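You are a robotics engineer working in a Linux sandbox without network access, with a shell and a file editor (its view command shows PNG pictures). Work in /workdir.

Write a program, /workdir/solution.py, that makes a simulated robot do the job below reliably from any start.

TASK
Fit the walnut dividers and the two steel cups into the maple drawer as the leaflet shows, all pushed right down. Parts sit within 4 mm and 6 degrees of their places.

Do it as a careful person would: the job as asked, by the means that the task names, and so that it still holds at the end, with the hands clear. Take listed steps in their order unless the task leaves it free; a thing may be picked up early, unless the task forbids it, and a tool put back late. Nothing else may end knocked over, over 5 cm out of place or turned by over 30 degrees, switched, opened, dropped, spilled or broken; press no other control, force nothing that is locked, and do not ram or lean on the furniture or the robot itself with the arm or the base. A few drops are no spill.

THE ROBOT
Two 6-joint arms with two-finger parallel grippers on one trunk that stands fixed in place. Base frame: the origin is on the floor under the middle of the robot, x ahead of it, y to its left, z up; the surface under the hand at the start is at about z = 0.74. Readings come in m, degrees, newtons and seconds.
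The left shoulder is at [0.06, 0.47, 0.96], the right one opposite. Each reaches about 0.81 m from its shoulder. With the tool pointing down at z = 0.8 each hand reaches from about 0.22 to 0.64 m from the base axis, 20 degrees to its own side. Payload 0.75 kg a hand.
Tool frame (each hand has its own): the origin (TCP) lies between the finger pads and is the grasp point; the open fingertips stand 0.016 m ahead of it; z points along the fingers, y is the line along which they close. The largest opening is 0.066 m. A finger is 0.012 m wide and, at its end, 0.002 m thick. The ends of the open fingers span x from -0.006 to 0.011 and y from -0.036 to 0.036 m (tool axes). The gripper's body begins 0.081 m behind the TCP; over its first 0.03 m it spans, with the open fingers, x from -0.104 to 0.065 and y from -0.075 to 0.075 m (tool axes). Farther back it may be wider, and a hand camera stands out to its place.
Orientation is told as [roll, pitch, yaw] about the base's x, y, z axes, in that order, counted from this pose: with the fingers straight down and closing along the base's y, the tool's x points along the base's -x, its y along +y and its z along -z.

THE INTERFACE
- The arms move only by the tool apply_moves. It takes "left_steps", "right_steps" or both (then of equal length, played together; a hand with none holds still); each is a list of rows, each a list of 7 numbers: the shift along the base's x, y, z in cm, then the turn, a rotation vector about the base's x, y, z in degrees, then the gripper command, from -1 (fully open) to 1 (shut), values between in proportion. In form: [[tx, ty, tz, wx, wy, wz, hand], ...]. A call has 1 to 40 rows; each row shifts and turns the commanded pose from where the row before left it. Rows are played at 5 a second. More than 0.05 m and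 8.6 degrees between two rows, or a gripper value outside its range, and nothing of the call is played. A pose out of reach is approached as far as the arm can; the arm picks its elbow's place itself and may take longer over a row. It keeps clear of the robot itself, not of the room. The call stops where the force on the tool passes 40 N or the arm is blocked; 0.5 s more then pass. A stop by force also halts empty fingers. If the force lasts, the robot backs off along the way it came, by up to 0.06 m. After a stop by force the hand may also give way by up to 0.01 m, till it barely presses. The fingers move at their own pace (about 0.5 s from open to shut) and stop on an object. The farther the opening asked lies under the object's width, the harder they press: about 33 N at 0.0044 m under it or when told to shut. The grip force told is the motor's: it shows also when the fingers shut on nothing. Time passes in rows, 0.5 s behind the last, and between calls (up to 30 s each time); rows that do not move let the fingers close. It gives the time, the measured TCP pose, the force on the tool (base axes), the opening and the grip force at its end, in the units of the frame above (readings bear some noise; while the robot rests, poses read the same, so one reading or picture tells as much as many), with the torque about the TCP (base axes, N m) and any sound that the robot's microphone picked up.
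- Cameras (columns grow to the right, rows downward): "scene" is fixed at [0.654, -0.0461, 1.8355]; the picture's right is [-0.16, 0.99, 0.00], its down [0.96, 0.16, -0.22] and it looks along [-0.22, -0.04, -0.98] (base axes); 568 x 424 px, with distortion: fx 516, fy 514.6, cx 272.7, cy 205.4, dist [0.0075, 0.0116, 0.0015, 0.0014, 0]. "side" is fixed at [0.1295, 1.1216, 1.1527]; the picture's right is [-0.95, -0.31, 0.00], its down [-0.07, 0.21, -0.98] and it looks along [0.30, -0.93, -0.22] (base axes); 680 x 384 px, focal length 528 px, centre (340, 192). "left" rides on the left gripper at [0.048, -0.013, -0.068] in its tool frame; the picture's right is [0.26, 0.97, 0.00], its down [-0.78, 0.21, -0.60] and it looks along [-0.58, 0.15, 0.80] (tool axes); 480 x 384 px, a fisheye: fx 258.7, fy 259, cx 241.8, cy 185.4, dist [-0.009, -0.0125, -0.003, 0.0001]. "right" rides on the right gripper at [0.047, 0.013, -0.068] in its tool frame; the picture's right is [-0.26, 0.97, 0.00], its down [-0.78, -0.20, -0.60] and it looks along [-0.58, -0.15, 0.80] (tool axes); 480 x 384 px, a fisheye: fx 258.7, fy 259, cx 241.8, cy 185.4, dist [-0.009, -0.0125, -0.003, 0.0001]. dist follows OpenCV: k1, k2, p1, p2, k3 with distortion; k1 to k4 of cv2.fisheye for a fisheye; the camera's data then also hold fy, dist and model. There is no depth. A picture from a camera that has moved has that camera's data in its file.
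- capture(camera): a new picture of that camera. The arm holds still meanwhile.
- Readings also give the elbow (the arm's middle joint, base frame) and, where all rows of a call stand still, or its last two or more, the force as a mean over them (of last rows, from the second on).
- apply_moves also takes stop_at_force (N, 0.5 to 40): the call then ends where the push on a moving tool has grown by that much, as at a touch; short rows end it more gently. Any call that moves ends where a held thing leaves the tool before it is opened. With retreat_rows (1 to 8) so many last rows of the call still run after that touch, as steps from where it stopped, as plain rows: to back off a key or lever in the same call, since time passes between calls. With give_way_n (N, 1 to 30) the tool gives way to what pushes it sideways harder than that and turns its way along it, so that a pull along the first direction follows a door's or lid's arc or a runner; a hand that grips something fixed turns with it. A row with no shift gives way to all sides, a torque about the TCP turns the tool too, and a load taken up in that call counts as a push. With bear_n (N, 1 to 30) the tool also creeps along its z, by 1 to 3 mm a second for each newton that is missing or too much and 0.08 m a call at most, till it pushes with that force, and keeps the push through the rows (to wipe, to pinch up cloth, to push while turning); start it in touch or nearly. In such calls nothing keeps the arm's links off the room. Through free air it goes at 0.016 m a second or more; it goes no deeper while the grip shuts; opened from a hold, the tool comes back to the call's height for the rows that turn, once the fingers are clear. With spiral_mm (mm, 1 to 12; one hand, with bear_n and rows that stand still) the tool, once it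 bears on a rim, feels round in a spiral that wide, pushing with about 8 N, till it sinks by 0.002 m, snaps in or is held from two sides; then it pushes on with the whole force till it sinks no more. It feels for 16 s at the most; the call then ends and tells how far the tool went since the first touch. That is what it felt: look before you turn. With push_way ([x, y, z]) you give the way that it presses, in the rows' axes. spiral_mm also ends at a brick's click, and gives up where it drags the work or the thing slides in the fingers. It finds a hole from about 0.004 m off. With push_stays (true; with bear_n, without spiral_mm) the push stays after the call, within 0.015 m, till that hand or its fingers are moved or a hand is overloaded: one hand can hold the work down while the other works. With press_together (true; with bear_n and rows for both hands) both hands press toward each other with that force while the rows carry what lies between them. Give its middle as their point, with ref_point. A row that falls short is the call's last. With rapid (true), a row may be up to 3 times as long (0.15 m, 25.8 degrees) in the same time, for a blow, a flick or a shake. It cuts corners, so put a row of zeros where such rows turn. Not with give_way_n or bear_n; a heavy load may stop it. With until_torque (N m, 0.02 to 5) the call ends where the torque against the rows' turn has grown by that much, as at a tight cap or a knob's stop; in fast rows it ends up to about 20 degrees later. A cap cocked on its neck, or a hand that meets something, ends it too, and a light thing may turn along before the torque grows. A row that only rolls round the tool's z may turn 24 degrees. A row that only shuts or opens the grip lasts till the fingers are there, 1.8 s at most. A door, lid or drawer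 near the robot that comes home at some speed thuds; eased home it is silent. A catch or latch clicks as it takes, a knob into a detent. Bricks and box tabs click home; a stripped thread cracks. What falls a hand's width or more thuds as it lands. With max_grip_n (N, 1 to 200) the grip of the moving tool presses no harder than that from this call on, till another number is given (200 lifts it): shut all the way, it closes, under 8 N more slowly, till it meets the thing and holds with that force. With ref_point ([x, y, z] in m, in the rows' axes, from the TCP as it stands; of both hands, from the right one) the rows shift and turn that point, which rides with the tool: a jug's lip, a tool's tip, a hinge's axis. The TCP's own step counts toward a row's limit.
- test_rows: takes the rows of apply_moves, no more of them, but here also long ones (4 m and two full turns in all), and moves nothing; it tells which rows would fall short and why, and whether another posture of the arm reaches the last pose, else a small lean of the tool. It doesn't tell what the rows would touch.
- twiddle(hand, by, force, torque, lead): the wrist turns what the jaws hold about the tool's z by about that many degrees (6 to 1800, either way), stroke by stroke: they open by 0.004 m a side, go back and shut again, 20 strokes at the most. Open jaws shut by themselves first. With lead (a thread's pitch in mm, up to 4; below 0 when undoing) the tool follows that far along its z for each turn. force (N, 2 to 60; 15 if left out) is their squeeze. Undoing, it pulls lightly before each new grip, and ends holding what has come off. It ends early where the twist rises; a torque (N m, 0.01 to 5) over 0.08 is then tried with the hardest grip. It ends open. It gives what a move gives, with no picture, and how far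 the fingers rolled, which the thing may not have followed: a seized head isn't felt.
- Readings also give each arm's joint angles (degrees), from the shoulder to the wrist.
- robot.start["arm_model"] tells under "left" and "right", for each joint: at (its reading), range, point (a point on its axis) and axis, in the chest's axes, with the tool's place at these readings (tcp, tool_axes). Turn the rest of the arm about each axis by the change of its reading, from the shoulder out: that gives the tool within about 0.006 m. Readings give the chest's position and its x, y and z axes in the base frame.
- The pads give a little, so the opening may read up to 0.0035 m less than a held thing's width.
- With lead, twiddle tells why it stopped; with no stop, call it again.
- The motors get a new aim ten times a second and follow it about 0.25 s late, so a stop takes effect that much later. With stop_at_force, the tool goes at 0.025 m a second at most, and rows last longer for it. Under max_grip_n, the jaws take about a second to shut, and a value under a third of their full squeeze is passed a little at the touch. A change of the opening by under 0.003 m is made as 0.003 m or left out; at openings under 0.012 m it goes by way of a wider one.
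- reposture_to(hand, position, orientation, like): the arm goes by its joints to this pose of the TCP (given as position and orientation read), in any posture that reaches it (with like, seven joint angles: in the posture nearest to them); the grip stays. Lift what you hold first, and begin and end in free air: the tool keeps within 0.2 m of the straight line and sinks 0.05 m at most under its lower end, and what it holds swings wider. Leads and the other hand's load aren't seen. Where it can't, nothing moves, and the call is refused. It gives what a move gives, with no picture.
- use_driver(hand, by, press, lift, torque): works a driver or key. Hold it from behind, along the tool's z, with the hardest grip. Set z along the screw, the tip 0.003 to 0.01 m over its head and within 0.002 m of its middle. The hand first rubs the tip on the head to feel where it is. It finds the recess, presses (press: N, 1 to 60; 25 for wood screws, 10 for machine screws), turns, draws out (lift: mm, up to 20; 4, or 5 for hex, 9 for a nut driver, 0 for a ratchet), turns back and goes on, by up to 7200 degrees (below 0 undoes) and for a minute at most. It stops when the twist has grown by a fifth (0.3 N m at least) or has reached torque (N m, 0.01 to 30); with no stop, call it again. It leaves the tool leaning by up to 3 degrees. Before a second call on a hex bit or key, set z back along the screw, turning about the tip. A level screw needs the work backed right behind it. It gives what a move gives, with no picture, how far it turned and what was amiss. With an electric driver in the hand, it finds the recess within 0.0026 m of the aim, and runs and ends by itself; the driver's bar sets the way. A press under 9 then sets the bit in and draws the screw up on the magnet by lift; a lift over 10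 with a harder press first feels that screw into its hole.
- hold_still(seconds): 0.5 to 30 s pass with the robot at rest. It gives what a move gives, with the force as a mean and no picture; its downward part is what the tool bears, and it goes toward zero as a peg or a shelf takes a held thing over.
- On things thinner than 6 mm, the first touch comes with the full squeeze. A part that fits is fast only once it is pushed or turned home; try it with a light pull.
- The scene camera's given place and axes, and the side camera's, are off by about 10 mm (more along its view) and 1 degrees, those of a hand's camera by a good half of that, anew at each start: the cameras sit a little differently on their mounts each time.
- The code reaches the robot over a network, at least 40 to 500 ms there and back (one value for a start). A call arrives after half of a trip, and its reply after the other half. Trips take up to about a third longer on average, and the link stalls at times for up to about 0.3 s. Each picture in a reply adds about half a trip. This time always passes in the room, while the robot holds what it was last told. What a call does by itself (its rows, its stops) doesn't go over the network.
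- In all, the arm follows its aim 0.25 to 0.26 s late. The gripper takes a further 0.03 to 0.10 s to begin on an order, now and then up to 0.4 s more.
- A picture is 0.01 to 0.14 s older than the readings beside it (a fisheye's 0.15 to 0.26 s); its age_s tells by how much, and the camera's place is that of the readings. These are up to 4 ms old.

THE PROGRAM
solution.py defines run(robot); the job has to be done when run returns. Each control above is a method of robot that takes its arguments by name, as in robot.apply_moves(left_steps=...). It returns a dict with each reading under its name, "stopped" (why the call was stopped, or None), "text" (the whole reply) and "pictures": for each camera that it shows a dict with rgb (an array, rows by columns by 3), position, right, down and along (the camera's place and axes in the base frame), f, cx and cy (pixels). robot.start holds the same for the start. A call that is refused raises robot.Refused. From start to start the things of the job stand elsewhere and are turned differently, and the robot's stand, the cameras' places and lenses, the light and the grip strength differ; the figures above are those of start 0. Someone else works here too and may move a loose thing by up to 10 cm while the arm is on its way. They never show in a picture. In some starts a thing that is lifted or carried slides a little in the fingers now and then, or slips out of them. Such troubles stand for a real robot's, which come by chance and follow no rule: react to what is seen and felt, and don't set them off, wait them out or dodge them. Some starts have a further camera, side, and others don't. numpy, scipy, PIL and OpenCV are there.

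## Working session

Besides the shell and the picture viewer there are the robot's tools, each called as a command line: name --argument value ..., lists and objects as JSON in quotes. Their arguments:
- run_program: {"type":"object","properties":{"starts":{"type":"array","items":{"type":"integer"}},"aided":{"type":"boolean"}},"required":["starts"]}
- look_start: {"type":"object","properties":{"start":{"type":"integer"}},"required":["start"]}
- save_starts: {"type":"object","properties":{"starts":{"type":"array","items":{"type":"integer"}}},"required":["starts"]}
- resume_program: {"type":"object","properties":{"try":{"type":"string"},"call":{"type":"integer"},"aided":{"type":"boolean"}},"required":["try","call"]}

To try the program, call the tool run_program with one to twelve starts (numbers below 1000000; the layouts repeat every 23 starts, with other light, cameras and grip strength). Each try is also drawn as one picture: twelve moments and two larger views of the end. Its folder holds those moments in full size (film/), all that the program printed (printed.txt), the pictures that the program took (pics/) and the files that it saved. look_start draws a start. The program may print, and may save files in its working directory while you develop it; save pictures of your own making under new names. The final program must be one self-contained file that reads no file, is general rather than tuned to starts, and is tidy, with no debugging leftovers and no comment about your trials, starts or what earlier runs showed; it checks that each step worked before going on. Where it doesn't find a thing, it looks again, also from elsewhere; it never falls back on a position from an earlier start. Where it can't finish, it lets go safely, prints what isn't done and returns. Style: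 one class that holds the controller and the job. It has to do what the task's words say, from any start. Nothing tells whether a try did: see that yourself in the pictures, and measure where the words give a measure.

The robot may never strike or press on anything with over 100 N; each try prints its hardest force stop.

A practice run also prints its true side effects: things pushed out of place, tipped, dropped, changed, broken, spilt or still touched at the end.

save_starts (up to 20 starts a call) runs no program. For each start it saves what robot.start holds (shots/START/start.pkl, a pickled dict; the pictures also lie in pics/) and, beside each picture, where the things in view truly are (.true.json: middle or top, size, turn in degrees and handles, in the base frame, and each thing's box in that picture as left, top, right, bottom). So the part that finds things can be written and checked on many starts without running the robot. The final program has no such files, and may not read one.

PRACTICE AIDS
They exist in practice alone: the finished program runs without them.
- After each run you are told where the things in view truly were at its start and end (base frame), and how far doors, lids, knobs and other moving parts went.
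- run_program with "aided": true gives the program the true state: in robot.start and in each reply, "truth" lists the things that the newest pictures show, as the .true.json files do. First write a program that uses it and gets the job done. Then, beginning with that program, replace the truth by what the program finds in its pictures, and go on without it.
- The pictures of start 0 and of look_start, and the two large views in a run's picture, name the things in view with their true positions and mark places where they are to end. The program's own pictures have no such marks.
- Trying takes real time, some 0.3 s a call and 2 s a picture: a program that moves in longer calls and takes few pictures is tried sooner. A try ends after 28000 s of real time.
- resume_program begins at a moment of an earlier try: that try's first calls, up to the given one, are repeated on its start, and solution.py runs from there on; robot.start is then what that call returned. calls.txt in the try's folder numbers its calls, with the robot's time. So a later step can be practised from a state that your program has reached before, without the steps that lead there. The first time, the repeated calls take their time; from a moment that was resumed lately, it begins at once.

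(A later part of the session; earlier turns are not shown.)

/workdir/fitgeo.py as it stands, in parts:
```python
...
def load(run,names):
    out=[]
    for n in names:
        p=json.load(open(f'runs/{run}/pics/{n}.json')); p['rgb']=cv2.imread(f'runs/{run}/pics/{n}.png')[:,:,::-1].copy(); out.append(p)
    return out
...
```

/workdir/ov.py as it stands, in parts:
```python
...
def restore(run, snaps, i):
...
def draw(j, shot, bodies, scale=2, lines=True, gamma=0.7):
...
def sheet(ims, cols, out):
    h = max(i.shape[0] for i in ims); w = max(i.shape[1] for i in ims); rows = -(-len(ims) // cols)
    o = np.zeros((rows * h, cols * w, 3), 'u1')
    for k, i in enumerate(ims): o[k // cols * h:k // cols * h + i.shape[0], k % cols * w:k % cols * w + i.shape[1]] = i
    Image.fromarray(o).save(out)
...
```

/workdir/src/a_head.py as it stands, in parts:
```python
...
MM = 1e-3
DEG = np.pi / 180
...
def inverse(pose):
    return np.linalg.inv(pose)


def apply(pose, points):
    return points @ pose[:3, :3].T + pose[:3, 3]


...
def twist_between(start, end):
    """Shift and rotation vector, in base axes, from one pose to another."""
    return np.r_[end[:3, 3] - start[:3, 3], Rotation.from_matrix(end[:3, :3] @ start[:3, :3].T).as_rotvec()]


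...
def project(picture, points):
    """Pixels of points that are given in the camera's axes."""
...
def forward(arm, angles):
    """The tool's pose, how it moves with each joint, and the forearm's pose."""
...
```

```bash
cd /workdir; ls runs; for r in runs/009* runs/010*; do echo $r; grep -v "fit#" $r/printed.txt | cut -c1-130; done
```

```text
003_start8
004_start8
005_start8
006_start31
006_start8
007_start8
008_start8
009_start1
009_start5
runs/009_start1
[0 0s] PLAN ('long', 'cost 1.4', 'right', 's=-10 lean=23 cam=-1', '', '', 'lift 0', array([  0. , -49.4]))
[17 32s] hover   [-1.9 -0.5 75.5] [-1.9  0.2 74.8] F [ 4.3  5.5 -1.8] inhand [-0.2  0.4 -1.4  0.1  0.1  0.2]
[20 33s] hover   [ 1.4 -1.1 69.9] [ 1.3  1.3 74.2] F [-3.4 -4.6 -0.8] inhand [ 0.6  0.5 -1.6  0.1 -0.1  0.1]
[23 36s] sink 0  [-1.  -0.7 58.8] [-1.  -0.8 58.4] F [-0.4 -0.3 -0.1] inhand [ 0.6  0.6 -1.5  0.3 -0.1 -0.1]
[26 38s] sink 0  [-0.2 -1.3 44.1] [-0.2 -0.8 43.6] F [ 0.1 -0.2 -0.7] inhand [ 0.2  0.7 -1.6  0.5 -0.1 -0.2]
[29 41s] sink 0  [-0.1 -1.8 28.8] [-0.1 -0.7 29.1] F [0.5 0.6 0.3] inhand [ 0.3  0.7 -1.6  0.6 -0.1 -0.3]
[32 44s] sink 0  [ 0.1 -1.3 11.9] [ 0.1 -0.6 10.8] F [-0.7  0.2 -0.7] inhand [ 0.6  0.7 -1.5  0.6  0.1 -0.3]
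[35 46s] sink 0  [-1.4 -0.8 -0.9] [-1.4 -0.6 -1.4] F [-1.1 -1.3  1.2] inhand [ 0.4  0.8 -1.   0.5 -0.1 -0.3]
[39 50s] seated  [-0.9  0.8 -1.3] [-0.9 -0.  -1.4] F [-0.2 -0.1 -1.9] inhand 
[39 50s] PLAN ('long', 'cost 4.9', 'right', 's=-20 lean=22 cam=+1', 'left', 's=20 lean=-30 cam=+1', 'lift 0', array([ 0. , 18.8]))
[73 126s] hover   [-0.4 -1.2 78.6] [-0.4 -0.9 80.2] F [0.  0.6 0.1] inhand [-1.4  0.2 -0.1 -0.3  0.5  0.1]
[76 128s] hover   [-0.8 -1.6 69.9] [-0.8 -1.8 71. ] F [ 0.5  0.4 -0.1] inhand [-1.4  0.2 -0.4 -0.5  0.6  0.1]
[79 130s] sink 0  [-1.8  2.3 64. ] [-1.9  0.2 58.5] F [-0.6  0.6  1.2] inhand [-1.8  0.2 -0.3 -0.6  0.   0.2]
[82 137s] sink 1  [-0.7  0.  64.9] [-0.9  0.9 53. ] F [ 1.6 -1.2  0.8] inhand [-1.9  0.2 -1.  -0.7 -1.8  0.2]
[85 144s] sink 2  [-2.   1.1 63.9] [-2.1  0.2 54.7] F [-2.   1.8  0.2] inhand [-2.3  0.1 -1.3 -0.7 -2.8  0.3]
[88 150s] sink 3  [-0.5  0.6 65.7] [-0.9  1.  49.4] F [-1.2  1.7  0.5] inhand [-2.6  0.1 -1.9 -0.6 -5.5  0.4]
[94 155s] hover   [-0.6 -1.9 81.4] [-0.6 -1.3 79.3] F [-1.9  1.9  0. ] inhand [-3.5 -0.  -1.5 -0.6 -6.6  0.6]
[97 157s] hover   [-0.5  1.1 67.8] [-0.5 -1.9 69.6] F [0.3 0.  0.5] inhand [-3.  -0.1 -2.1 -0.7 -6.1  0.7]
[100 159s] sink 0  [-0.6 -0.6 59. ] [-0.6 -0.1 57.5] F [ 0.   0.2 -0.2] inhand [-2.8 -0.  -2.1 -0.8 -6.4  0.8]
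[103 162s] sink 0  [-0.5 -1.2 38.4] [-0.5  0.  37.7] F [-0.3  0.  -0.1] inhand [-2.8 -0.1 -2.3 -1.  -6.3  0.8]
[106 165s] sink 0  [ 0.3 -0.8 19.1] [ 0.3 -0.2 17.4] F [ 0.9 -0.1  0.7] inhand [-2.7 -0.1 -2.2 -1.  -6.3  0.9]
[109 167s] sink 0  [-1.4 -0.4  2.3] [-1.4 -0.4 -0.7] F [ 0.5  0.6 -0.5] inhand [-2.5 -0.1 -2.4 -0.9 -6.4  0.9]
[113 171s] seated  [-1.1  0.8 -1.2] [-1.1  0.  -1.2] F [ 0.4 -0.1 -1.1] inhand 
[113 171s] PLAN ('cross', 'cost 0.5', 'right', 's=-10 lean=15 cam=-1', '', '', 'lift 0', array([91.6,  0. ]))
[132 209s] hover   [ 3.6 -0.1 78.3] [ 3.5 -2.  78.8] F [0.  1.5 0.1] inhand [ 3.9 -0.1  6.9  0.2  0.3  0.1]
[135 211s] hover   [-3.1 -0.6 64.6] [-3.1 -0.6 63. ] F [-3.2 -3.7  0.3] inhand [ 4.2 -0.1  6.8  0.3  0.3  0.2]
[138 213s] sink 0  [-1.2  0.2 61.7] [-1.2  0.8 61.9] F [-3.4 -3.1  4.2] inhand [ 4.1 -0.1  6.8  0.4  0.2  0.2]
[141 219s] sink 1  [-2.1 -0.4 60.4] [-2.1  0.8 59.2] F [ 0.1 -0.4 -1.4] inhand [ 4.3 -0.2  7.3  0.4  0.7  0.2]
[144 226s] sink 2  [-2.   0.1 60.1] [-2.   2.9 59.8] F [-3.  -2.5  5.8] inhand [ 4.5 -0.2  6.7  0.5  1.   0.2]
[147 232s] sink 3  [-1.9  0.5 60.4] [-1.9  3.3 59.4] F [-4.5 -4.8  3.8] inhand [ 4.4 -0.3  6.6  0.5  1.4  0.2]
[153 237s] hover   [ 1.8  1.8 78.7] [ 1.8  0.9 79.3] F [ 3.8  6.7 -1.3] inhand [ 4.7 -0.3  6.7  0.8  1.3  0.2]
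[156 239s] hover   [-0.5  0.7 67.6] [-0.5  0.8 70.2] F [-2.1 -1.5 -0.8] inhand [ 4.5 -0.3  6.1  0.9  1.2  0.2]
[159 241s] sink 0  [-1.4  0.2 61.8] [-1.4  1.2 60.4] F [-1.4 -0.1  2.5] inhand [ 4.6 -0.3  6.8  0.9  1.1  0.2]
[162 248s] sink 1  [ 0.3 -0.7 61.7] [ 0.3 -0.2 61.1] F [1.  1.6 0.7] inhand [ 5.2 -0.4  6.1  1.1  1.   0.2]
[165 254s] sink 2  [-0.8 -1.6 55.3] [-0.8 -2.1 52.4] F [ 3.5  3.7 -2.3] inhand [ 5.  -0.4  6.6  1.1  1.2  0.3]
[168 256s] sink 0  [ 1.2 -1.4 47.6] [ 1.2 -2.4 46.1] F [1.  0.1 0.5] inhand [ 4.8 -0.4  7.   1.2  1.4  0.2]
[171 263s] sink 1  [ 0.4 -2.  41.7] [ 0.4 -1.7 40.6] F [1.2 1.9 0.3] inhand [ 4.7 -0.4  7.   1.2  1.4  0.2]
[174 265s] sink 0  [-0.9 -2.3 23.3] [-0.9 -2.5 22.8] F [-0.4 -0.9  1.2] inhand [ 4.7 -0.5  7.   1.2  1.3  0.2]
[177 272s] sink 1  [ 0.3 -2.3 18.8] [ 0.3 -2.2 17.6] F [-1.5 -2.3  2.4] inhand [ 4.9 -0.5  7.   1.3  1.3  0.2]
[180 274s] sink 0  [ 0.2 -2.   2.8] [ 0.2 -2.4  1.9] F [1.1 0.9 0.3] inhand [ 4.7 -0.5  7.1  1.5  1.4  0.2]
[183 276s] sink 0  [ 0.6 -1.9  1.2] [ 0.6 -2.7  0.6] F [-2.9 -4.1  2.9] inhand [ 4.6 -0.6  6.9  1.6  1.6  0.2]
[187 280s] seated  [-0.1 -0.  -1.1] [-0.1 -0.1 -1.5] F [ 0.2  0.3 -2. ] inhand 
[187 280s] PLAN ('cross', 'cost 4.0', 'right', 's=70 lean=-15 cam=-1', 'left', 's=-10 lean=23 cam=-1', 'lift 0', array([-91.6,   0
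Traceback (most recent call last):
  File "solution.py", line 988, in run
    try: job.run()
         ~~~~~~~^^
  File "solution.py", line 925, in run
    self.fit_next(place.kind)
    ~~~~~~~~~~~~~^^^^^^^^^^^^
  File "solution.py", line 916, in fit_next
    self.take(plan.giver, plan.part, plan.first, np.array([0, 0, 1.0]))
    ~~~~~~~~~^^^^^^^^^^^^^^^^^^^^^^^^^^^^^^^^^^^^^^^^^^^^^^^^^^^^^^^^^^
  File "solution.py", line 827, in take
    raise RuntimeError(f"the {part.kind} is not where it was")
RuntimeError: the cross is not where it was
real 379 cpu 43 pics 101
runs/009_start5
[0 0s] PLAN ('long', 'cost 0.5', 'right', 's=0 lean=-15 cam=-1', '', '', 'lift 0', array([  0. , -49.4]))
[17 30s] hover   [ 5.2  3.1 74.3] [ 5.2  2.  76.4] F [ 0.5  1.1 -0.5] inhand [ 0.5  0.1  1.4 -0.7  0.4 -0.1]
[20 32s] hover   [-1.2 -1.4 73.5] [-1.2  0.4 72. ] F [-2.7 -3.  -0.8] inhand [ 0.5  0.2  1.4 -0.9  0.3 -0.1]
[23 34s] sink 0  [ 1.2  0.6 56.3] [ 1.2  0.9 55.2] F [ 0.1 -0.8 -0.1] inhand [ 0.6  0.2  1.4 -1.   0.3 -0.2]
[26 37s] sink 0  [ 1.3  0.9 35.2] [ 1.3  0.7 36.2] F [ 0.1 -0.9  1.8] inhand [ 0.3  0.2  1.5 -1.1 -0.1 -0.3]
[29 40s] sink 0  [ 1.1  0.9 16.1] [ 1.1  0.8 15.8] F [0.  0.5 0.2] inhand [ 0.3  0.3  1.5 -1.1 -0.4 -0.4]
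[32 42s] sink 0  [-1.2  1.5  1.9] [-1.2  0.5 -1.5] F [-0.2  0.2  1.9] inhand [ 0.4  0.2  1.3 -1.1 -0.4 -0.4]
[36 46s] seated  [-1.  -0.3 -1.3] [-1.  -0.2 -1.5] F [ 1.6  2.9 -1.3] inhand 
[36 46s] PLAN ('long', 'cost 0.7', 'right', 's=0 lean=-22 cam=-1', '', '', 'lift 0', array([ 0. , 18.8]))
[52 73s] hover   [ 1.7  3.2 78.6] [ 1.7  2.3 78.2] F [ 0.6  0.2 -0.4] inhand [ 0.2 -0.  -0.4 -0.5  0.2  0. ]
[55 76s] hover   [ 0.5 -0.2 67.1] [ 0.5 -1.  65.9] F [-0.5 -0.8 -0.1] inhand [ 0.2  0.  -0.3 -0.6  0.2 -0. ]
[58 78s] sink 0  [-0.5  0.1 58.5] [-0.5 -0.2 60.9] F [-2.4 -3.7 -0.6] inhand [-0.3 -0.   0.3 -0.5 -0.2 -0. ]
[61 81s] sink 0  [-0.9  1.2 55.1] [-1.9  0.4 30.6] F [-0.1 -0.1 -0.3] inhand [ 0.4  0.1  0.2 -0.5  4.5 -0.1]
[64 84s] sink 0  [ 1.   0.2 25.1] [ 1.   0.2 25.9] F [-2.4 -2.3 -0.5] inhand [ 0.3  0.2  0.3 -0.6  4.7 -0.2]
[67 86s] sink 0  [1.  0.1 9. ] [1.  0.6 9.2] F [-0.4 -0.9  1.3] inhand [ 0.1  0.2  0.4 -0.7  4.6 -0.3]
[70 89s] sink 0  [-0.9  0.5  2.2] [-0.9  1.3  0.7] F [-0.5 -1.5 -0.2] inhand [ 0.4  0.2  0.2 -0.6  4.7 -0.3]
[74 93s] seated  [-0.3  0.2 -1.3] [-0.3 -0.2 -0.9] F [ 0.4  0.8 -1.2] inhand 
[74 93s] PLAN ('cross', 'cost 0.1', 'right', 's=-10 lean=7 cam=+1', '', '', 'lift 0', array([91.6,  0. ]))
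[93 140s] hover   [ 0.6 -2.7 79.9] [ 0.6 -3.1 77.6] F [0.3 1.4 0.7] inhand [ 2.6  0.1  0.1 -0.2 -0.1  0. ]
[96 142s] hover   [ 0.  -0.9 69.2] [ 0.  -1.2 68.1] F [0.4 0.8 0.7] inhand [ 2.3  0.2 -0.3 -0.3 -0.5 -0. ]
[99 145s] sink 0  [-0.5 -1.  57.8] [-0.5 -0.5 58.4] F [ 0.2 -0.5  0. ] inhand [ 3.   0.2 -0.1 -0.4 -0.2 -0. ]
[102 147s] sink 0  [-0.9 -1.  42.6] [-0.9 -0.7 42.3] F [ 0.9 -0.7  0.9] inhand [ 2.4  0.3  0.9 -0.5 -0.4 -0. ]
[105 150s] sink 0  [-0.8 -1.6 23.5] [-0.8 -1.4 24. ] F [-0.2  1.1  1.7] inhand [ 2.4  0.3  0.6 -0.8 -0.3 -0. ]
[108 157s] sink 1  [-0.4 -1.6 15.6] [-0.4 -1.5 14.8] F [ 2.5  1.2 -0.8] inhand [ 2.3  0.4  0.8 -1.1 -0.3 -0.1]
[111 159s] sink 0  [-1.1 -1.1 -1. ] [-1.1 -0.7 -2.2] F [-1.8 -2.8  7.3] inhand [ 1.6  0.3  1.  -1.1 -0.5 -0.1]
[115 163s] seated  [-0.3  0.2 -1. ] [-0.3  0.1 -1.9] F [ 0.6  0.4 -1.4] inhand 
[115 163s] PLAN ('cross', 'cost 3.7', 'right', 's=60 lean=-22 cam=-1', 'left', 's=-10 lean=23 cam=-1', 'lift 0', array([-91.6,   0
[146 230s] hover   [-1.5 -1.  78.4] [-1.5 -0.1 78. ] F [-0.2 -0.8  0.9] inhand [ 5.7  0.3 -4.  -0.3  2.3  0. ]
[149 233s] hover   [-0.1 -0.4 68. ] [-0.1 -0.3 67.7] F [ 0.2 -1.2  1.2] inhand [ 5.6  0.4 -4.  -0.4  2.3 -0. ]
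[152 235s] sink 0  [ 0.1  1.  57.5] [ 0.1  2.1 57.9] F [ 0.1 -0.8  0.9] inhand [ 5.6  0.4 -3.6 -0.4  2.4 -0. ]
[155 237s] sink 0  [-0.   1.  43.3] [-0.   1.1 44.2] F [ 0.7 -0.6  0.5] inhand [ 5.6  0.4 -3.6 -0.4  2.4 -0. ]
[158 240s] sink 0  [ 0.2  1.  26.6] [ 0.2  0.9 26.8] F [-0.4  2.4  1.3] inhand [ 5.2  0.4 -4.2 -0.6  2.6  0.1]
[161 242s] sink 0  [ 1.8  0.7 20.9] [ 1.8  0.6 23.2] F [-4.2  4.2  4.2] inhand [ 5.   0.4 -4.5 -0.7  2.4  0.1]
[164 249s] sink 1  [ 0.3  1.7 17.8] [ 0.3  1.5 18.9] F [ 1.  -3.2 -2. ] inhand [ 5.1  0.5 -3.7 -0.7  2.4  0.1]
[167 252s] sink 0  [ 3.   1.1 -2.9] [2.9 1.1 2.6] F [-5.   3.7  3.8] inhand [ 5.3  0.4 -3.2 -0.8  1.5  0.1]
[171 255s] seated  [ 0.1 -0.1 -1. ] [ 0.1 -0.2 -0.8] F [-0.9 -0.4 -2.3] inhand 
[171 255s] PLAN ('medium', 'cost 0.1', 'left', 's=-10 lean=7 cam=-1', '', '', 'lift 0', array([-30. ,  68.6]))
[188 294s] hover   [-3.9  3.3 72.6] [-3.9  2.5 71.4] F [-0.7  0.4  1.5] inhand [-2.3  0.2 -3.9 -0.  -0.2 -0. ]
[191 296s] hover   [ 1.3 -0.4 69.4] [ 1.3  0.3 69.6] F [-1.   2.5  0.8] inhand [-2.   0.3 -4.3 -0.   0.1 -0. ]
[194 299s] sink 0  [-0.9  0.6 57.5] [-0.9  0.5 56. ] F [-0.4 -0.5  0.7] inhand [-1.5  0.3 -1.9 -0.1  0.9  0. ]
[197 301s] sink 0  [-0.8  0.6 41.4] [-0.8  0.9 40. ] F [0.2 0.5 1.6] inhand [-0.7  0.4 -0.5  0.   1.7  0. ]
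[200 304s] sink 0  [-0.7  0.6 20.4] [-0.7  1.2 19.6] F [-1.6  2.2  3.7] inhand [-0.7  0.4 -0.5  0.   1.7  0. ]
[203 306s] sink 0  [ 0.2  0.8 -1.7] [ 0.2  1.1 -2. ] F [0.4 0.4 5.7] inhand [-0.6  0.4 -0.6  0.   1.6  0. ]
[207 310s] seated  [-0.3 -0.1 -1.6] [-0.3 -0.  -1.7] F [-0.4 -1.1 -1.2] inhand 
[207 310s] PLAN ('medium', 'cost 0.8', 'left', 's=5 lean=-22 cam=-1', '', '', 'lift 0', array([30. , 68.6]))
[225 351s] hover   [ 0.1 -0.  78.4] [ 0.1  0.3 79.3] F [ 3.3 -5.5 -0.4] inhand [ 1.5 -0.3 -1.7  0.2 -0.4 -0.2]
[228 353s] hover   [ 0.8 -0.9 68. ] [ 0.8 -1.  68.5] F [ 3.8 -5.1 -0.3] inhand [ 1.5 -0.3 -1.9  0.3 -0.6 -0.2]
[231 355s] sink 0  [ 0.5 -1.  60.3] [ 0.5 -1.4 59.8] F [ 0.7 -1.4  1.4] inhand [ 1.2 -0.4 -1.9  0.3 -0.5 -0.1]
[234 358s] sink 0  [-0.1  2.3 57.8] [-0.2  3.1 53.5] F [-8.6  9.3  8.9] inhand [ 0.6 -0.4 -1.4  0.3  1.7 -0.1]
[237 364s] sink 1  [-0.4  0.2 57.2] [-0.4  0.6 54.3] F [-1.5  2.1  0.8] inhand [ 1.1 -0.5 -2.1  0.4  3.6 -0.1]
[240 371s] sink 2  [ 0.7 -0.1 57.2] [ 0.7 -0.5 57. ] F [-0.9  2.6  0.9] inhand [ 0.9 -0.5 -2.5  0.5  3.6 -0.1]
[243 378s] sink 3  [-0.1 -0.1 55.2] [-0.1 -0.6 54.8] F [-3.3  4.8 -0.6] inhand [ 0.8 -0.5 -2.6  0.5  3.9 -0.1]
[249 382s] hover   [ 0.2 -0.7 77.8] [ 0.2 -0.5 77. ] F [ 0.9 -2.1  0.7] inhand [ 1.5 -0.6 -2.6  0.6  3.7  0. ]
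[252 384s] hover   [-0.6 -0.8 67.3] [-0.6 -0.6 68.2] F [-2.4  2.8  0.6] inhand [ 1.2 -0.7 -2.6  0.7  3.6  0.1]
[255 386s] sink 0  [-1.6  4.9 65.8] [-1.6  4.9 63.5] F [-0.3 -0.5  6.4] inhand [ 1.4 -0.7 -2.9  0.7  4.2  0.1]
[258 393s] sink 1  [-1.9  3.4 65.8] [-2.   2.5 63.2] F [-2.3  4.   0.3] inhand [ 1.5 -0.7 -2.5  0.8  5.4  0.1]
[261 400s] sink 2  [-0.9  2.5 65.9] [-0.9  2.2 64.5] F [-1.2  2.9  0.4] inhand [ 1.5 -0.7 -2.5  0.8  5.8  0.2]
[264 406s] sink 3  [-2.4  2.1 64.6] [-2.4  2.1 63.4] F [-1.6  3.3  1.5] inhand [ 1.3 -0.8 -2.7  0.9  6.4  0.2]
[270 411s] hover   [ 1.   0.7 78.9] [ 1.   1.2 79. ] F [ 3.8 -4.9 -0.4] inhand [ 1.2 -0.8 -2.2  1.1  6.7  0.3]
[273 413s] hover   [-0.   0.9 71.5] [-0.   0.7 71. ] F [ 0.1 -0.5  0.8] inhand [ 1.  -0.8 -2.3  1.1  6.7  0.3]
[276 416s] sink 0  [ 0.5 -1.  58.6] [ 0.5 -1.1 58.2] F [0.  0.4 1.3] inhand [ 1.4 -0.9 -2.2  1.1  6.9  0.4]
[279 418s] sink 0  [ 1.2 -0.5 45. ] [ 1.2 -0.5 45.8] F [0.6 0.  0.7] inhand [ 1.  -0.9 -2.   1.2  6.6  0.4]
[282 421s] sink 0  [ 0.3 -0.7 27.3] [ 0.3 -0.5 27.4] F [ 0.5 -0.3  0.7] inhand [ 1.3 -0.8 -2.1  1.3  6.7  0.4]
[285 424s] sink 0  [ 1.2 -0.7 10.3] [ 1.2 -1.1 10.6] F [ 2. -2.  2.] inhand [ 1.2 -0.8 -2.1  1.3  6.7  0.4]
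[288 426s] sink 0  [-0.5 -0.4  3.5] [-0.5  0.1  3.3] F [-1.8  2.9  3.1] inhand [ 1.2 -0.8 -2.1  1.3  6.7  0.4]
[291 428s] sink 0  [-0.4 -0.3  0.5] [-0.4 -0.4  0.4] F [-1.3  2.8  1. ] inhand [ 1.2 -0.8 -2.   1.3  6.7  0.4]
[295 432s] seated  [-0.2  0.1 -1.2] [-0.2  0.1 -1.3] F [ 0.5 -0.6 -2.2] inhand 
[295 432s] PLAN ('short', 'cost 0.1', 'left', 's=0 lean=-7 cam=+1', '', '', 'lift 0', array([-30. , -83.9]))
[312 461s] hover   [ 3.5 -1.3 79.2] [ 3.5 -1.3 79.6] F [-0.1 -0.4  1.1] inhand [ 1.5 -0.2 -0.2 -0.1  0.7 -0.1]
[315 464s] hover   [-0.5 -0.  69.9] [-0.5 -0.4 69.7] F [ 0.4 -1.2  0.5] inhand [ 1.6 -0.3 -0.1 -0.   0.7 -0.1]
[318 466s] sink 0  [-1.   0.4 59.1] [-1.   0.6 59. ] F [1.1 0.6 0.2] inhand [ 2.3 -0.3 -0.3 -0.   0.6 -0.1]
[321 469s] sink 0  [-0.8  1.  43.7] [-0.8  1.2 43.8] F [ 0.8 -1.1  0.7] inhand [ 2.4 -0.3 -0.3 -0.   0.6 -0.1]
[324 472s] sink 0  [ 1.6  0.5 26.3] [ 1.6  0.3 27.5] F [0.9 1.2 0.8] inhand [ 2.2 -0.3 -0.5 -0.   1.3 -0.1]
[327 474s] sink 0  [1.2 0.1 8.6] [1.2 0.1 9. ] F [-0.5  2.9  1.8] inhand [ 2.2 -0.3 -0.5 -0.   1.3 -0.1]
[330 477s] sink 0  [ 2.   0.1 -0.8] [ 2.   0.1 -0.4] F [0.2 1.8 3. ] inhand [ 2.2 -0.3 -0.5 -0.   1.3 -0.1]
[334 480s] seated  [ 0.3  0.  -1.6] [ 0.3  0.  -1.7] F [ 0.8  0.1 -0.9] inhand 
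[334 480s] PLAN ('short', 'cost 0.1', 'left', 's=0 lean=-7 cam=-1', '', '', 'lift 0', array([ 30. , -15.3]))
[352 525s] hover   [ 0.7 -1.6 63.7] [ 0.7 -1.5 64.1] F [ 2.5 -4.5 -0.6] inhand [-0.5  0.  -1.4  0.1 -0.3 -0.1]
[355 527s] hover   [-0.1  0.4 54.9] [-0.1  0.5 55.8] F [0.6 0.3 1.2] inhand [ 0.3 -0.  -2.2  0.1 -1.3 -0.1]
[358 530s] sink 0  [-0.2 -0.4 44.8] [-0.2 -0.5 45. ] F [ 0.4 -0.5  0.3] inhand [-0.3 -0.  -2.3  0.2 -1.5 -0.1]
[361 533s] sink 0  [ 0.4 -0.7 28.2] [ 0.4 -0.8 27.8] F [-0.3 -0.3  1. ] inhand [-0.5 -0.  -2.8  0.2 -1.1 -0.1]
[364 536s] sink 0  [ 0.3  0.9 11.1] [ 0.3  0.8 11.2] F [-1.   1.7  0.5] inhand [-0.5 -0.  -2.7  0.2 -1.2 -0.1]
[367 538s] sink 0  [ 0.6  0.  -0.7] [ 0.6 -0.  -0.5] F [-1.9  4.4  0.5] inhand [-0.5 -0.  -2.7  0.2 -1.2 -0.1]
[371 542s] seated  [-0.   0.1 -1.3] [-0.   0.1 -1.2] F [-0.2 -0.4 -1.7] inhand 
[371 542s] PLAN ('cup', 'cost 2.5', 'left', 's=0 lean=0 cam=-1', '', '', 'lift 18', array([-123.3,  -83.4]))
[388 579s] hover   [-2.7 -1.1 75.8] [-2.7 -1.  75.1] F [ 0.  -0.1  0. ] inhand [-1.3 -0.  -3.6 -0.1 -2.3  0.1]
[391 582s] hover   [-0.2 -1.1 68.8] [-0.2 -1.1 68.8] F [0.3 0.  0.1] inhand [-1.3  0.1 -3.5 -0.1 -2.3  0.1]
[394 584s] sink 0  [ 1.6  0.5 58.4] [ 1.6  0.1 58.6] F [-0.3 -1.7  0.9] inhand [-1.3  0.1 -3.5 -0.1 -2.4  0.1]
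[397 587s] sink 0  [ 2.4  1.1 45.1] [ 2.4  0.9 45.6] F [-0.1 -2.8  1. ] inhand [-1.8  0.1 -5.2 -0.2 -2.6  0.1]
[400 590s] sink 0  [ 2.5  0.  25.8] [ 2.5 -0.2 25.5] F [-0.6 -1.3  1. ] inhand [-2.2  0.1 -5.5 -0.2 -2.1  0.1]
[403 593s] sink 0  [ 2.6 -0.3 17.6] [ 2.6 -0.9 17. ] F [-1.9  1.8 16.5] inhand [-2.3  0.1 -5.8 -0.2 -1.2  0.1]
[407 597s] seated  [-0.2 -0.   0.1] [-0.2 -0.   0.3] F [-0.7 -1.5 -1.2] inhand 
[407 597s] PLAN ('cup', 'cost 2.8', 'left', 's=5 lean=-15 cam=-1', '', '', 'lift 18', array([123.3, -83.4]))
[428 649s] hover   [ 2.  -0.3 77.8] [ 2.  -0.4 77.8] F [ 2.1 -5.2  0.2] inhand [ 1.6 -0.2 -3.8 -0.4 -0.2  0.2]
[431 652s] hover   [-1.1  0.6 70.1] [-1.1  0.6 69.7] F [ 0.2 -1.3  0.5] inhand [ 1.9 -0.1 -4.1 -0.5  0.2  0.3]
[434 654s] sink 0  [ 2.   0.6 56. ] [ 2.   0.6 56.5] F [-0.4  2.   1. ] inhand [ 1.7 -0.  -3.9 -0.6 -0.1  0.3]
[437 657s] sink 0  [ 1.5  0.6 43.8] [ 1.5  0.6 43.7] F [ 0.2 -0.8  1.8] inhand [ 1.8  0.  -3.9 -0.7 -0.   0.4]
[440 660s] sink 0  [ 1.9  0.4 26.3] [ 1.9  0.5 26.2] F [-0.5 -0.7  0.8] inhand [ 1.7  0.1 -3.9 -0.8 -0.1  0.4]
[443 663s] sink 0  [ 0.4 -0.9 19.1] [ 0.4 -1.2 18.8] F [-0.5  2.6  1.3] inhand [ 1.6  0.1 -3.8 -0.8 -0.2  0.4]
[447 667s] seated  [-0.2  0.1  1.4] [-0.2  0.   1.5] F [ 1.2 -2.5 -1.7] inhand 
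real 892 cpu 106 pics 237
runs/010*grep: runs/010*/printed.txt: No such file or directory
```

```bash
cd /workdir; ls runs/009_start5/film; python ov.py 009_start1 188 169 168 172 -a -b -s 1.5; cat > t3.py <<'EOF'
from ov import *
A=[];B=[]
for run in ['runs/008_start8','runs/009_start5','runs/009_start1']:
    snaps,moves=pickle.load(open(run+'/snaps.pkl','rb')); j=restore(run,snaps,0)[0]; arms={a.name:a for a in j.arms}
    for m0,m1 in zip(moves,moves[1:]):
        if m0['arm']==m1['arm'] and m0['held']==m1['held'] and abs(m1['end']-m0['end']).max()<4*DEG:
            J=forward(arms[m1['arm']],m1['end'])[1]; de=(m1['aim']-m1['end'])-(m0['aim']-m0['end'])
            A.append(np.linalg.inv(J.T)[:3]*de); B.append(m1['force']-m0['force'])
A=np.vstack(A);B=np.concatenate(B); k,res,_,_=np.linalg.lstsq(A,B,rcond=None)
print(len(B),k,np.sqrt(np.diag(np.linalg.inv(A.T@A))*res/len(B)),B.std(),np.sqrt(res/len(B)))
EOF
python t3.py
```

```text
00_0s.png
01_28s.png
02_60s.png
03_86s.png
04_123s.png
05_157s.png
06_215s.png
07_268s.png
08_341s.png
09_428s.png
10_574s.png
11_690s.png
501 [-20.4 -37.2  -5.1   7.2  17.8 -20.4] [35.4  2.9  3.2 35.2  6.7 16.6] 2.917957798057432 [2.5]
```

View /workdir/runs/009_start5/film.png

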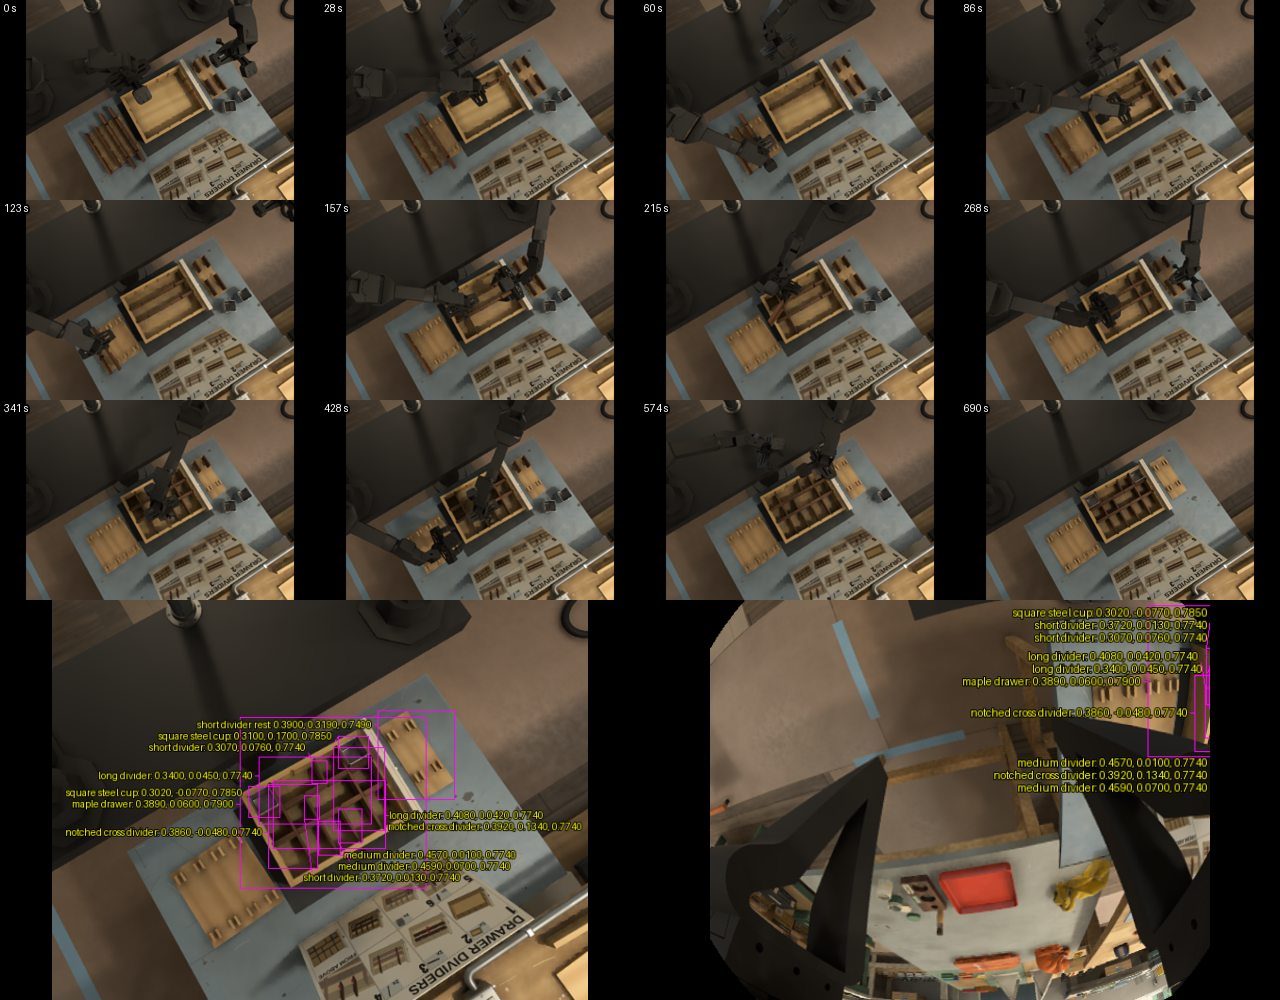

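View /workdir/tmp/ov.png

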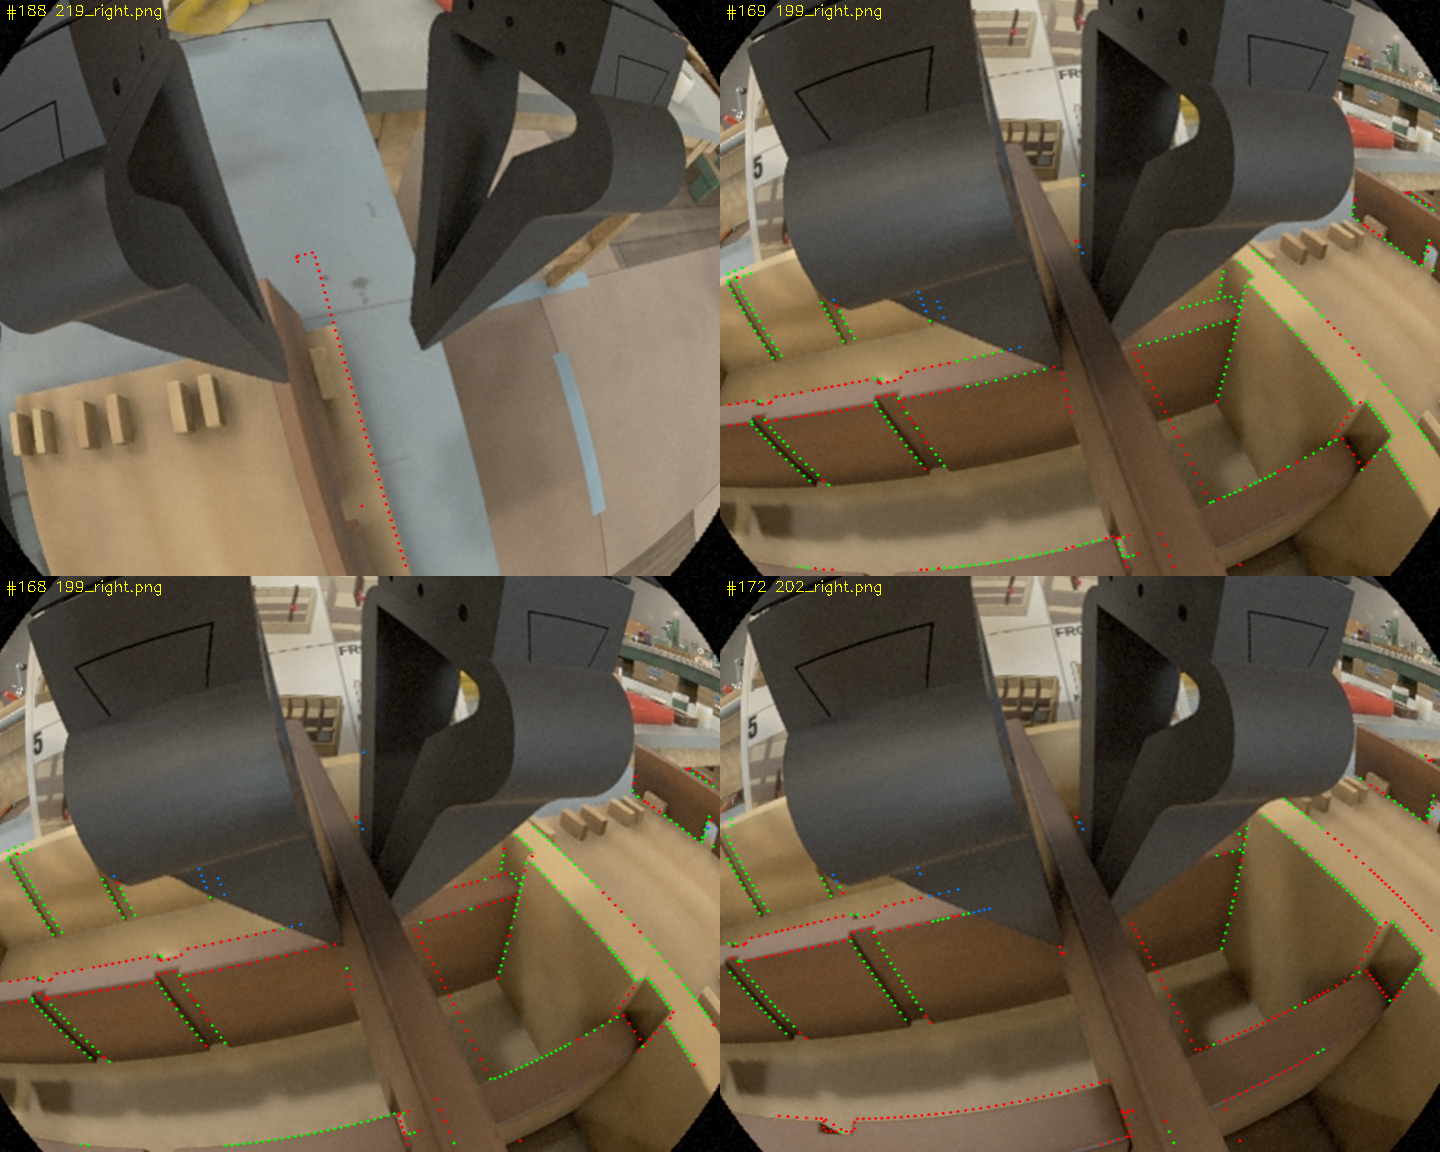

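```bash
cd /workdir; cat > t3.py <<'EOF'
from ov import *
np.set_printoptions(precision=2)
for run in ['runs/008_start8','runs/009_start5','runs/009_start1']:
    snaps,moves=pickle.load(open(run+'/snaps.pkl','rb')); j=restore(run,snaps,0)[0]; arms={a.name:a for a in j.arms}
    for m in moves:
        a=arms[m['arm']]; T,J,_=forward(a,m['end']); e=twist_between(forward(a,m['path'][-1])[0],T)
        if m['pressing'] and e[2]>3.5*MM and len(m['path'])<20:
            print(run[-6:],m['call'],m['held'],'err',e[:3]/MM,'dq',(m['end']-m['path'][-1])/DEG,'JtF',J[:3].T@m['force'],'Jz',J[2],'F',m['force'])
ims=[]
run='runs/009_start1'; snaps,moves=pickle.load(open(run+'/snaps.pkl','rb'))
j,shot,b,f=restore(run,snaps,169)
im=draw(j,shot,[],1.7,False); part=b[0]
for p in project(shot.picture,apply(inverse(shot.camera.pose)@part.pose,part.shape.points)):
    cv2.circle(im,(int((479.5-p[0])*1.7),int((383.5-p[1])*1.7)),1,(255,0,0),-1)
ims.append(im)
raw=shot.picture['rgb'][::-1,::-1]
ims.append(cv2.resize((255*np.clip(raw[215:345,350:480]/200.,0,1)**.7).astype('u1'),None,fx=5,fy=5,interpolation=cv2.INTER_LANCZOS4))
sheet(ims,2,'tmp/z.png')
EOF
python t3.py
```

```text
start8 54 long err [0.12 0.35 4.7 ] dq [ 0.06 -0.64  0.36 -0.14 -0.22  0.22] JtF [ 0.77 -0.09  0.31  0.18  0.36  0.  ] Jz [ 0.   -0.61 -0.34  0.05 -0.05  0.  ] F [-2.1 -0.4  0.5]
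start8 58 long err [-0.15 -0.77  4.35] dq [-0.05 -0.72  0.59  0.05 -0.14  0.13] JtF [ 0.22 -0.08  0.47  0.02  0.46  0.  ] Jz [ 0.   -0.61 -0.34  0.05 -0.05  0.  ] F [-2.  -1.6  0.7]
start8 60 long err [0.12 0.59 6.26] dq [ 0.05 -0.9   0.62  0.02 -0.39  0.07] JtF [ 0.2  -0.33  0.14  0.05  0.27  0.  ] Jz [ 0.   -0.61 -0.34  0.05 -0.05  0.  ] F [-1.3 -0.9  0.9]
start8 62 long err [-0.17  0.69  6.02] dq [ 0.17 -1.13  1.12 -0.21 -0.95  0.23] JtF [ 0.18 -0.71  0.14  0.05  0.42  0.  ] Jz [ 0.   -0.61 -0.34  0.05 -0.05  0.  ] F [-2.  -1.7  1.8]
start8 68 long err [-0.04  0.46  6.47] dq [ 0.09 -1.2   1.21 -0.02 -0.91  0.04] JtF [-0.19 -1.27 -0.84  0.05 -0.23  0.  ] Jz [ 0.   -0.61 -0.33  0.04 -0.05  0.  ] F [0.7 0.3 1.9]
start8 70 long err [ 0.26 -1.48  6.85] dq [-0.09 -1.38  1.46  0.03 -0.76 -0.12] JtF [ 0.03 -0.86  0.35  0.    0.65  0.  ] Jz [ 0.   -0.61 -0.33  0.04 -0.04  0.  ] F [-2.8 -2.9  2.5]
start8 85 long err [ 0.12 -1.75  3.84] dq [-0.22 -0.34 -0.07  0.29  0.64 -0.13] JtF [-1.22 -4.22 -1.63 -0.23  0.5   0.  ] Jz [ 0.   -0.61 -0.33  0.03 -0.03  0.  ] F [-1.2 -4.2  7.6]
start8 87 long err [ 1.16 -1.82 11.62] dq [-0.25 -1.13  0.01  0.14  0.81 -0.05] JtF [-0.28 -8.98 -3.41  0.24  1.09  0.  ] Jz [ 0.   -0.61 -0.33  0.03 -0.03  0.  ] F [-5.4 -6.4 16.2]
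start8 97 long err [ 0.38 -0.07  4.24] dq [-0.04 -0.7   0.61  0.05 -0.33  0.06] JtF [0.81 0.59 0.66 0.2  0.4  0.  ] Jz [ 0.   -0.61 -0.33  0.03 -0.03  0.  ] F [-2.2 -0.4 -0.5]
start8 99 long err [0.08 0.77 4.29] dq [ 0.09 -0.84  0.88 -0.09 -0.72  0.1 ] JtF [ 0.5  -0.75  0.62  0.14  0.98  0.  ] Jz [ 0.   -0.61 -0.33  0.02 -0.03  0.  ] F [-4.3 -3.4  2.7]
start8 113 long err [1.84 1.27 9.03] dq [ 0.01 -0.32 -1.04 -0.18  0.61 -0.23] JtF [ 0.42 -2.4  -1.96  0.19 -1.03  0.  ] Jz [ 0.   -0.61 -0.32  0.01 -0.02  0.  ] F [2.8 4.  3.1]
start5 30 long err [0.44 0.73 4.08] dq [ 0.17 -0.81  0.83 -0.44 -1.01  0.36] JtF [ 0.16 -1.12 -0.63  0.11 -0.08  0.  ] Jz [ 0.   -0.58 -0.32  0.04 -0.04 -0.  ] F [-0.2  0.2  1.9]
start5 65 long err [-0.21 -0.78  3.96] dq [-0.06 -0.56  0.33  0.08  0.22 -0.16] JtF [-0.11 -0.66 -0.18  0.01  0.12  0.  ] Jz [ 0.   -0.62 -0.34  0.05 -0.04 -0.  ] F [-0.4 -0.9  1.3]
start5 68 long err [0.56 0.53 4.94] dq [-0.   -0.43 -0.1  -0.09  0.27 -0.06] JtF [-0.27  0.36  0.48 -0.12  0.28  0.  ] Jz [ 0.   -0.62 -0.34  0.05 -0.04 -0.  ] F [-0.5 -1.5 -0.2]
start5 232 medium err [-0.67 -1.94 12.14] dq [-0.16 -1.25  0.15 -0.05  0.23 -0.56] JtF [-0.57 -4.01  0.25 -0.01  1.87  0.  ] Jz [-0.   -0.61 -0.34  0.07 -0.04  0.  ] F [-8.6  9.3  8.9]
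start5 253 medium err [ 0.58 -5.04  5.79] dq [-0.36  0.23 -1.34  0.46  0.45 -0.33] JtF [-0.34 -3.95 -2.26  0.34 -0.33  0.  ] Jz [-0.   -0.61 -0.34  0.07 -0.04  0.  ] F [-0.3 -0.5  6.4]
start5 286 medium err [0.56 0.47 7.33] dq [ 0.05 -0.9   0.36  0.01  0.26 -0.26] JtF [ 0.27 -1.32 -0.04  0.12  0.54  0.  ] Jz [-0.   -0.61 -0.33  0.05 -0.04  0.  ] F [-1.8  2.9  3.1]
start5 289 medium err [0.29 0.65 4.44] dq [ 0.1  -0.77  0.66 -0.12 -0.25  0.12] JtF [ 0.46 -0.09  0.56  0.07  0.57  0.  ] Jz [-0.   -0.61 -0.33  0.05 -0.04  0.  ] F [-1.3  2.8  1. ]
start5 441 cup err [0.77 0.34 5.15] dq [ 0.04 -0.82  0.66  0.14 -0.43  0.25] JtF [ 0.33 -0.44  0.31  0.09  0.42  0.  ] Jz [-0.   -0.6  -0.34 -0.   -0.06  0.  ] F [-0.5  2.6  1.3]
start1 24 long err [ 1.28 -0.33  5.26] dq [-0.04 -0.47 -0.1  -0.34  0.33  0.18] JtF [-0.12  0.46  0.27 -0.06  0.05  0.  ] Jz [ 0.   -0.63 -0.35  0.04 -0.05 -0.  ] F [ 0.1 -0.2 -0.7]
start1 27 long err [1.16 0.24 5.59] dq [-0.04 -0.38 -0.35 -0.22  0.52  0.01] JtF [-0.07 -0.31 -0.31  0.01 -0.17  0.  ] Jz [ 0.   -0.63 -0.35  0.04 -0.05 -0.  ] F [0.5 0.6 0.3]
start1 178 cross err [ 0.47 -2.14  4.39] dq [-0.19 -0.8   0.67  0.11  0.02 -0.17] JtF [-0.15 -0.41 -0.51 -0.1  -0.27  0.  ] Jz [ 0.   -0.59 -0.31 -0.04 -0.03  0.  ] F [1.1 0.9 0.3]
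start1 181 cross err [ 1.01 -1.82  4.83] dq [-0.18 -0.61  0.21  0.06  0.42 -0.09] JtF [-0.27 -0.86  0.61 -0.05  0.9   0.  ] Jz [ 0.   -0.59 -0.31 -0.04 -0.03  0.  ] F [-2.9 -4.1  2.9]
```

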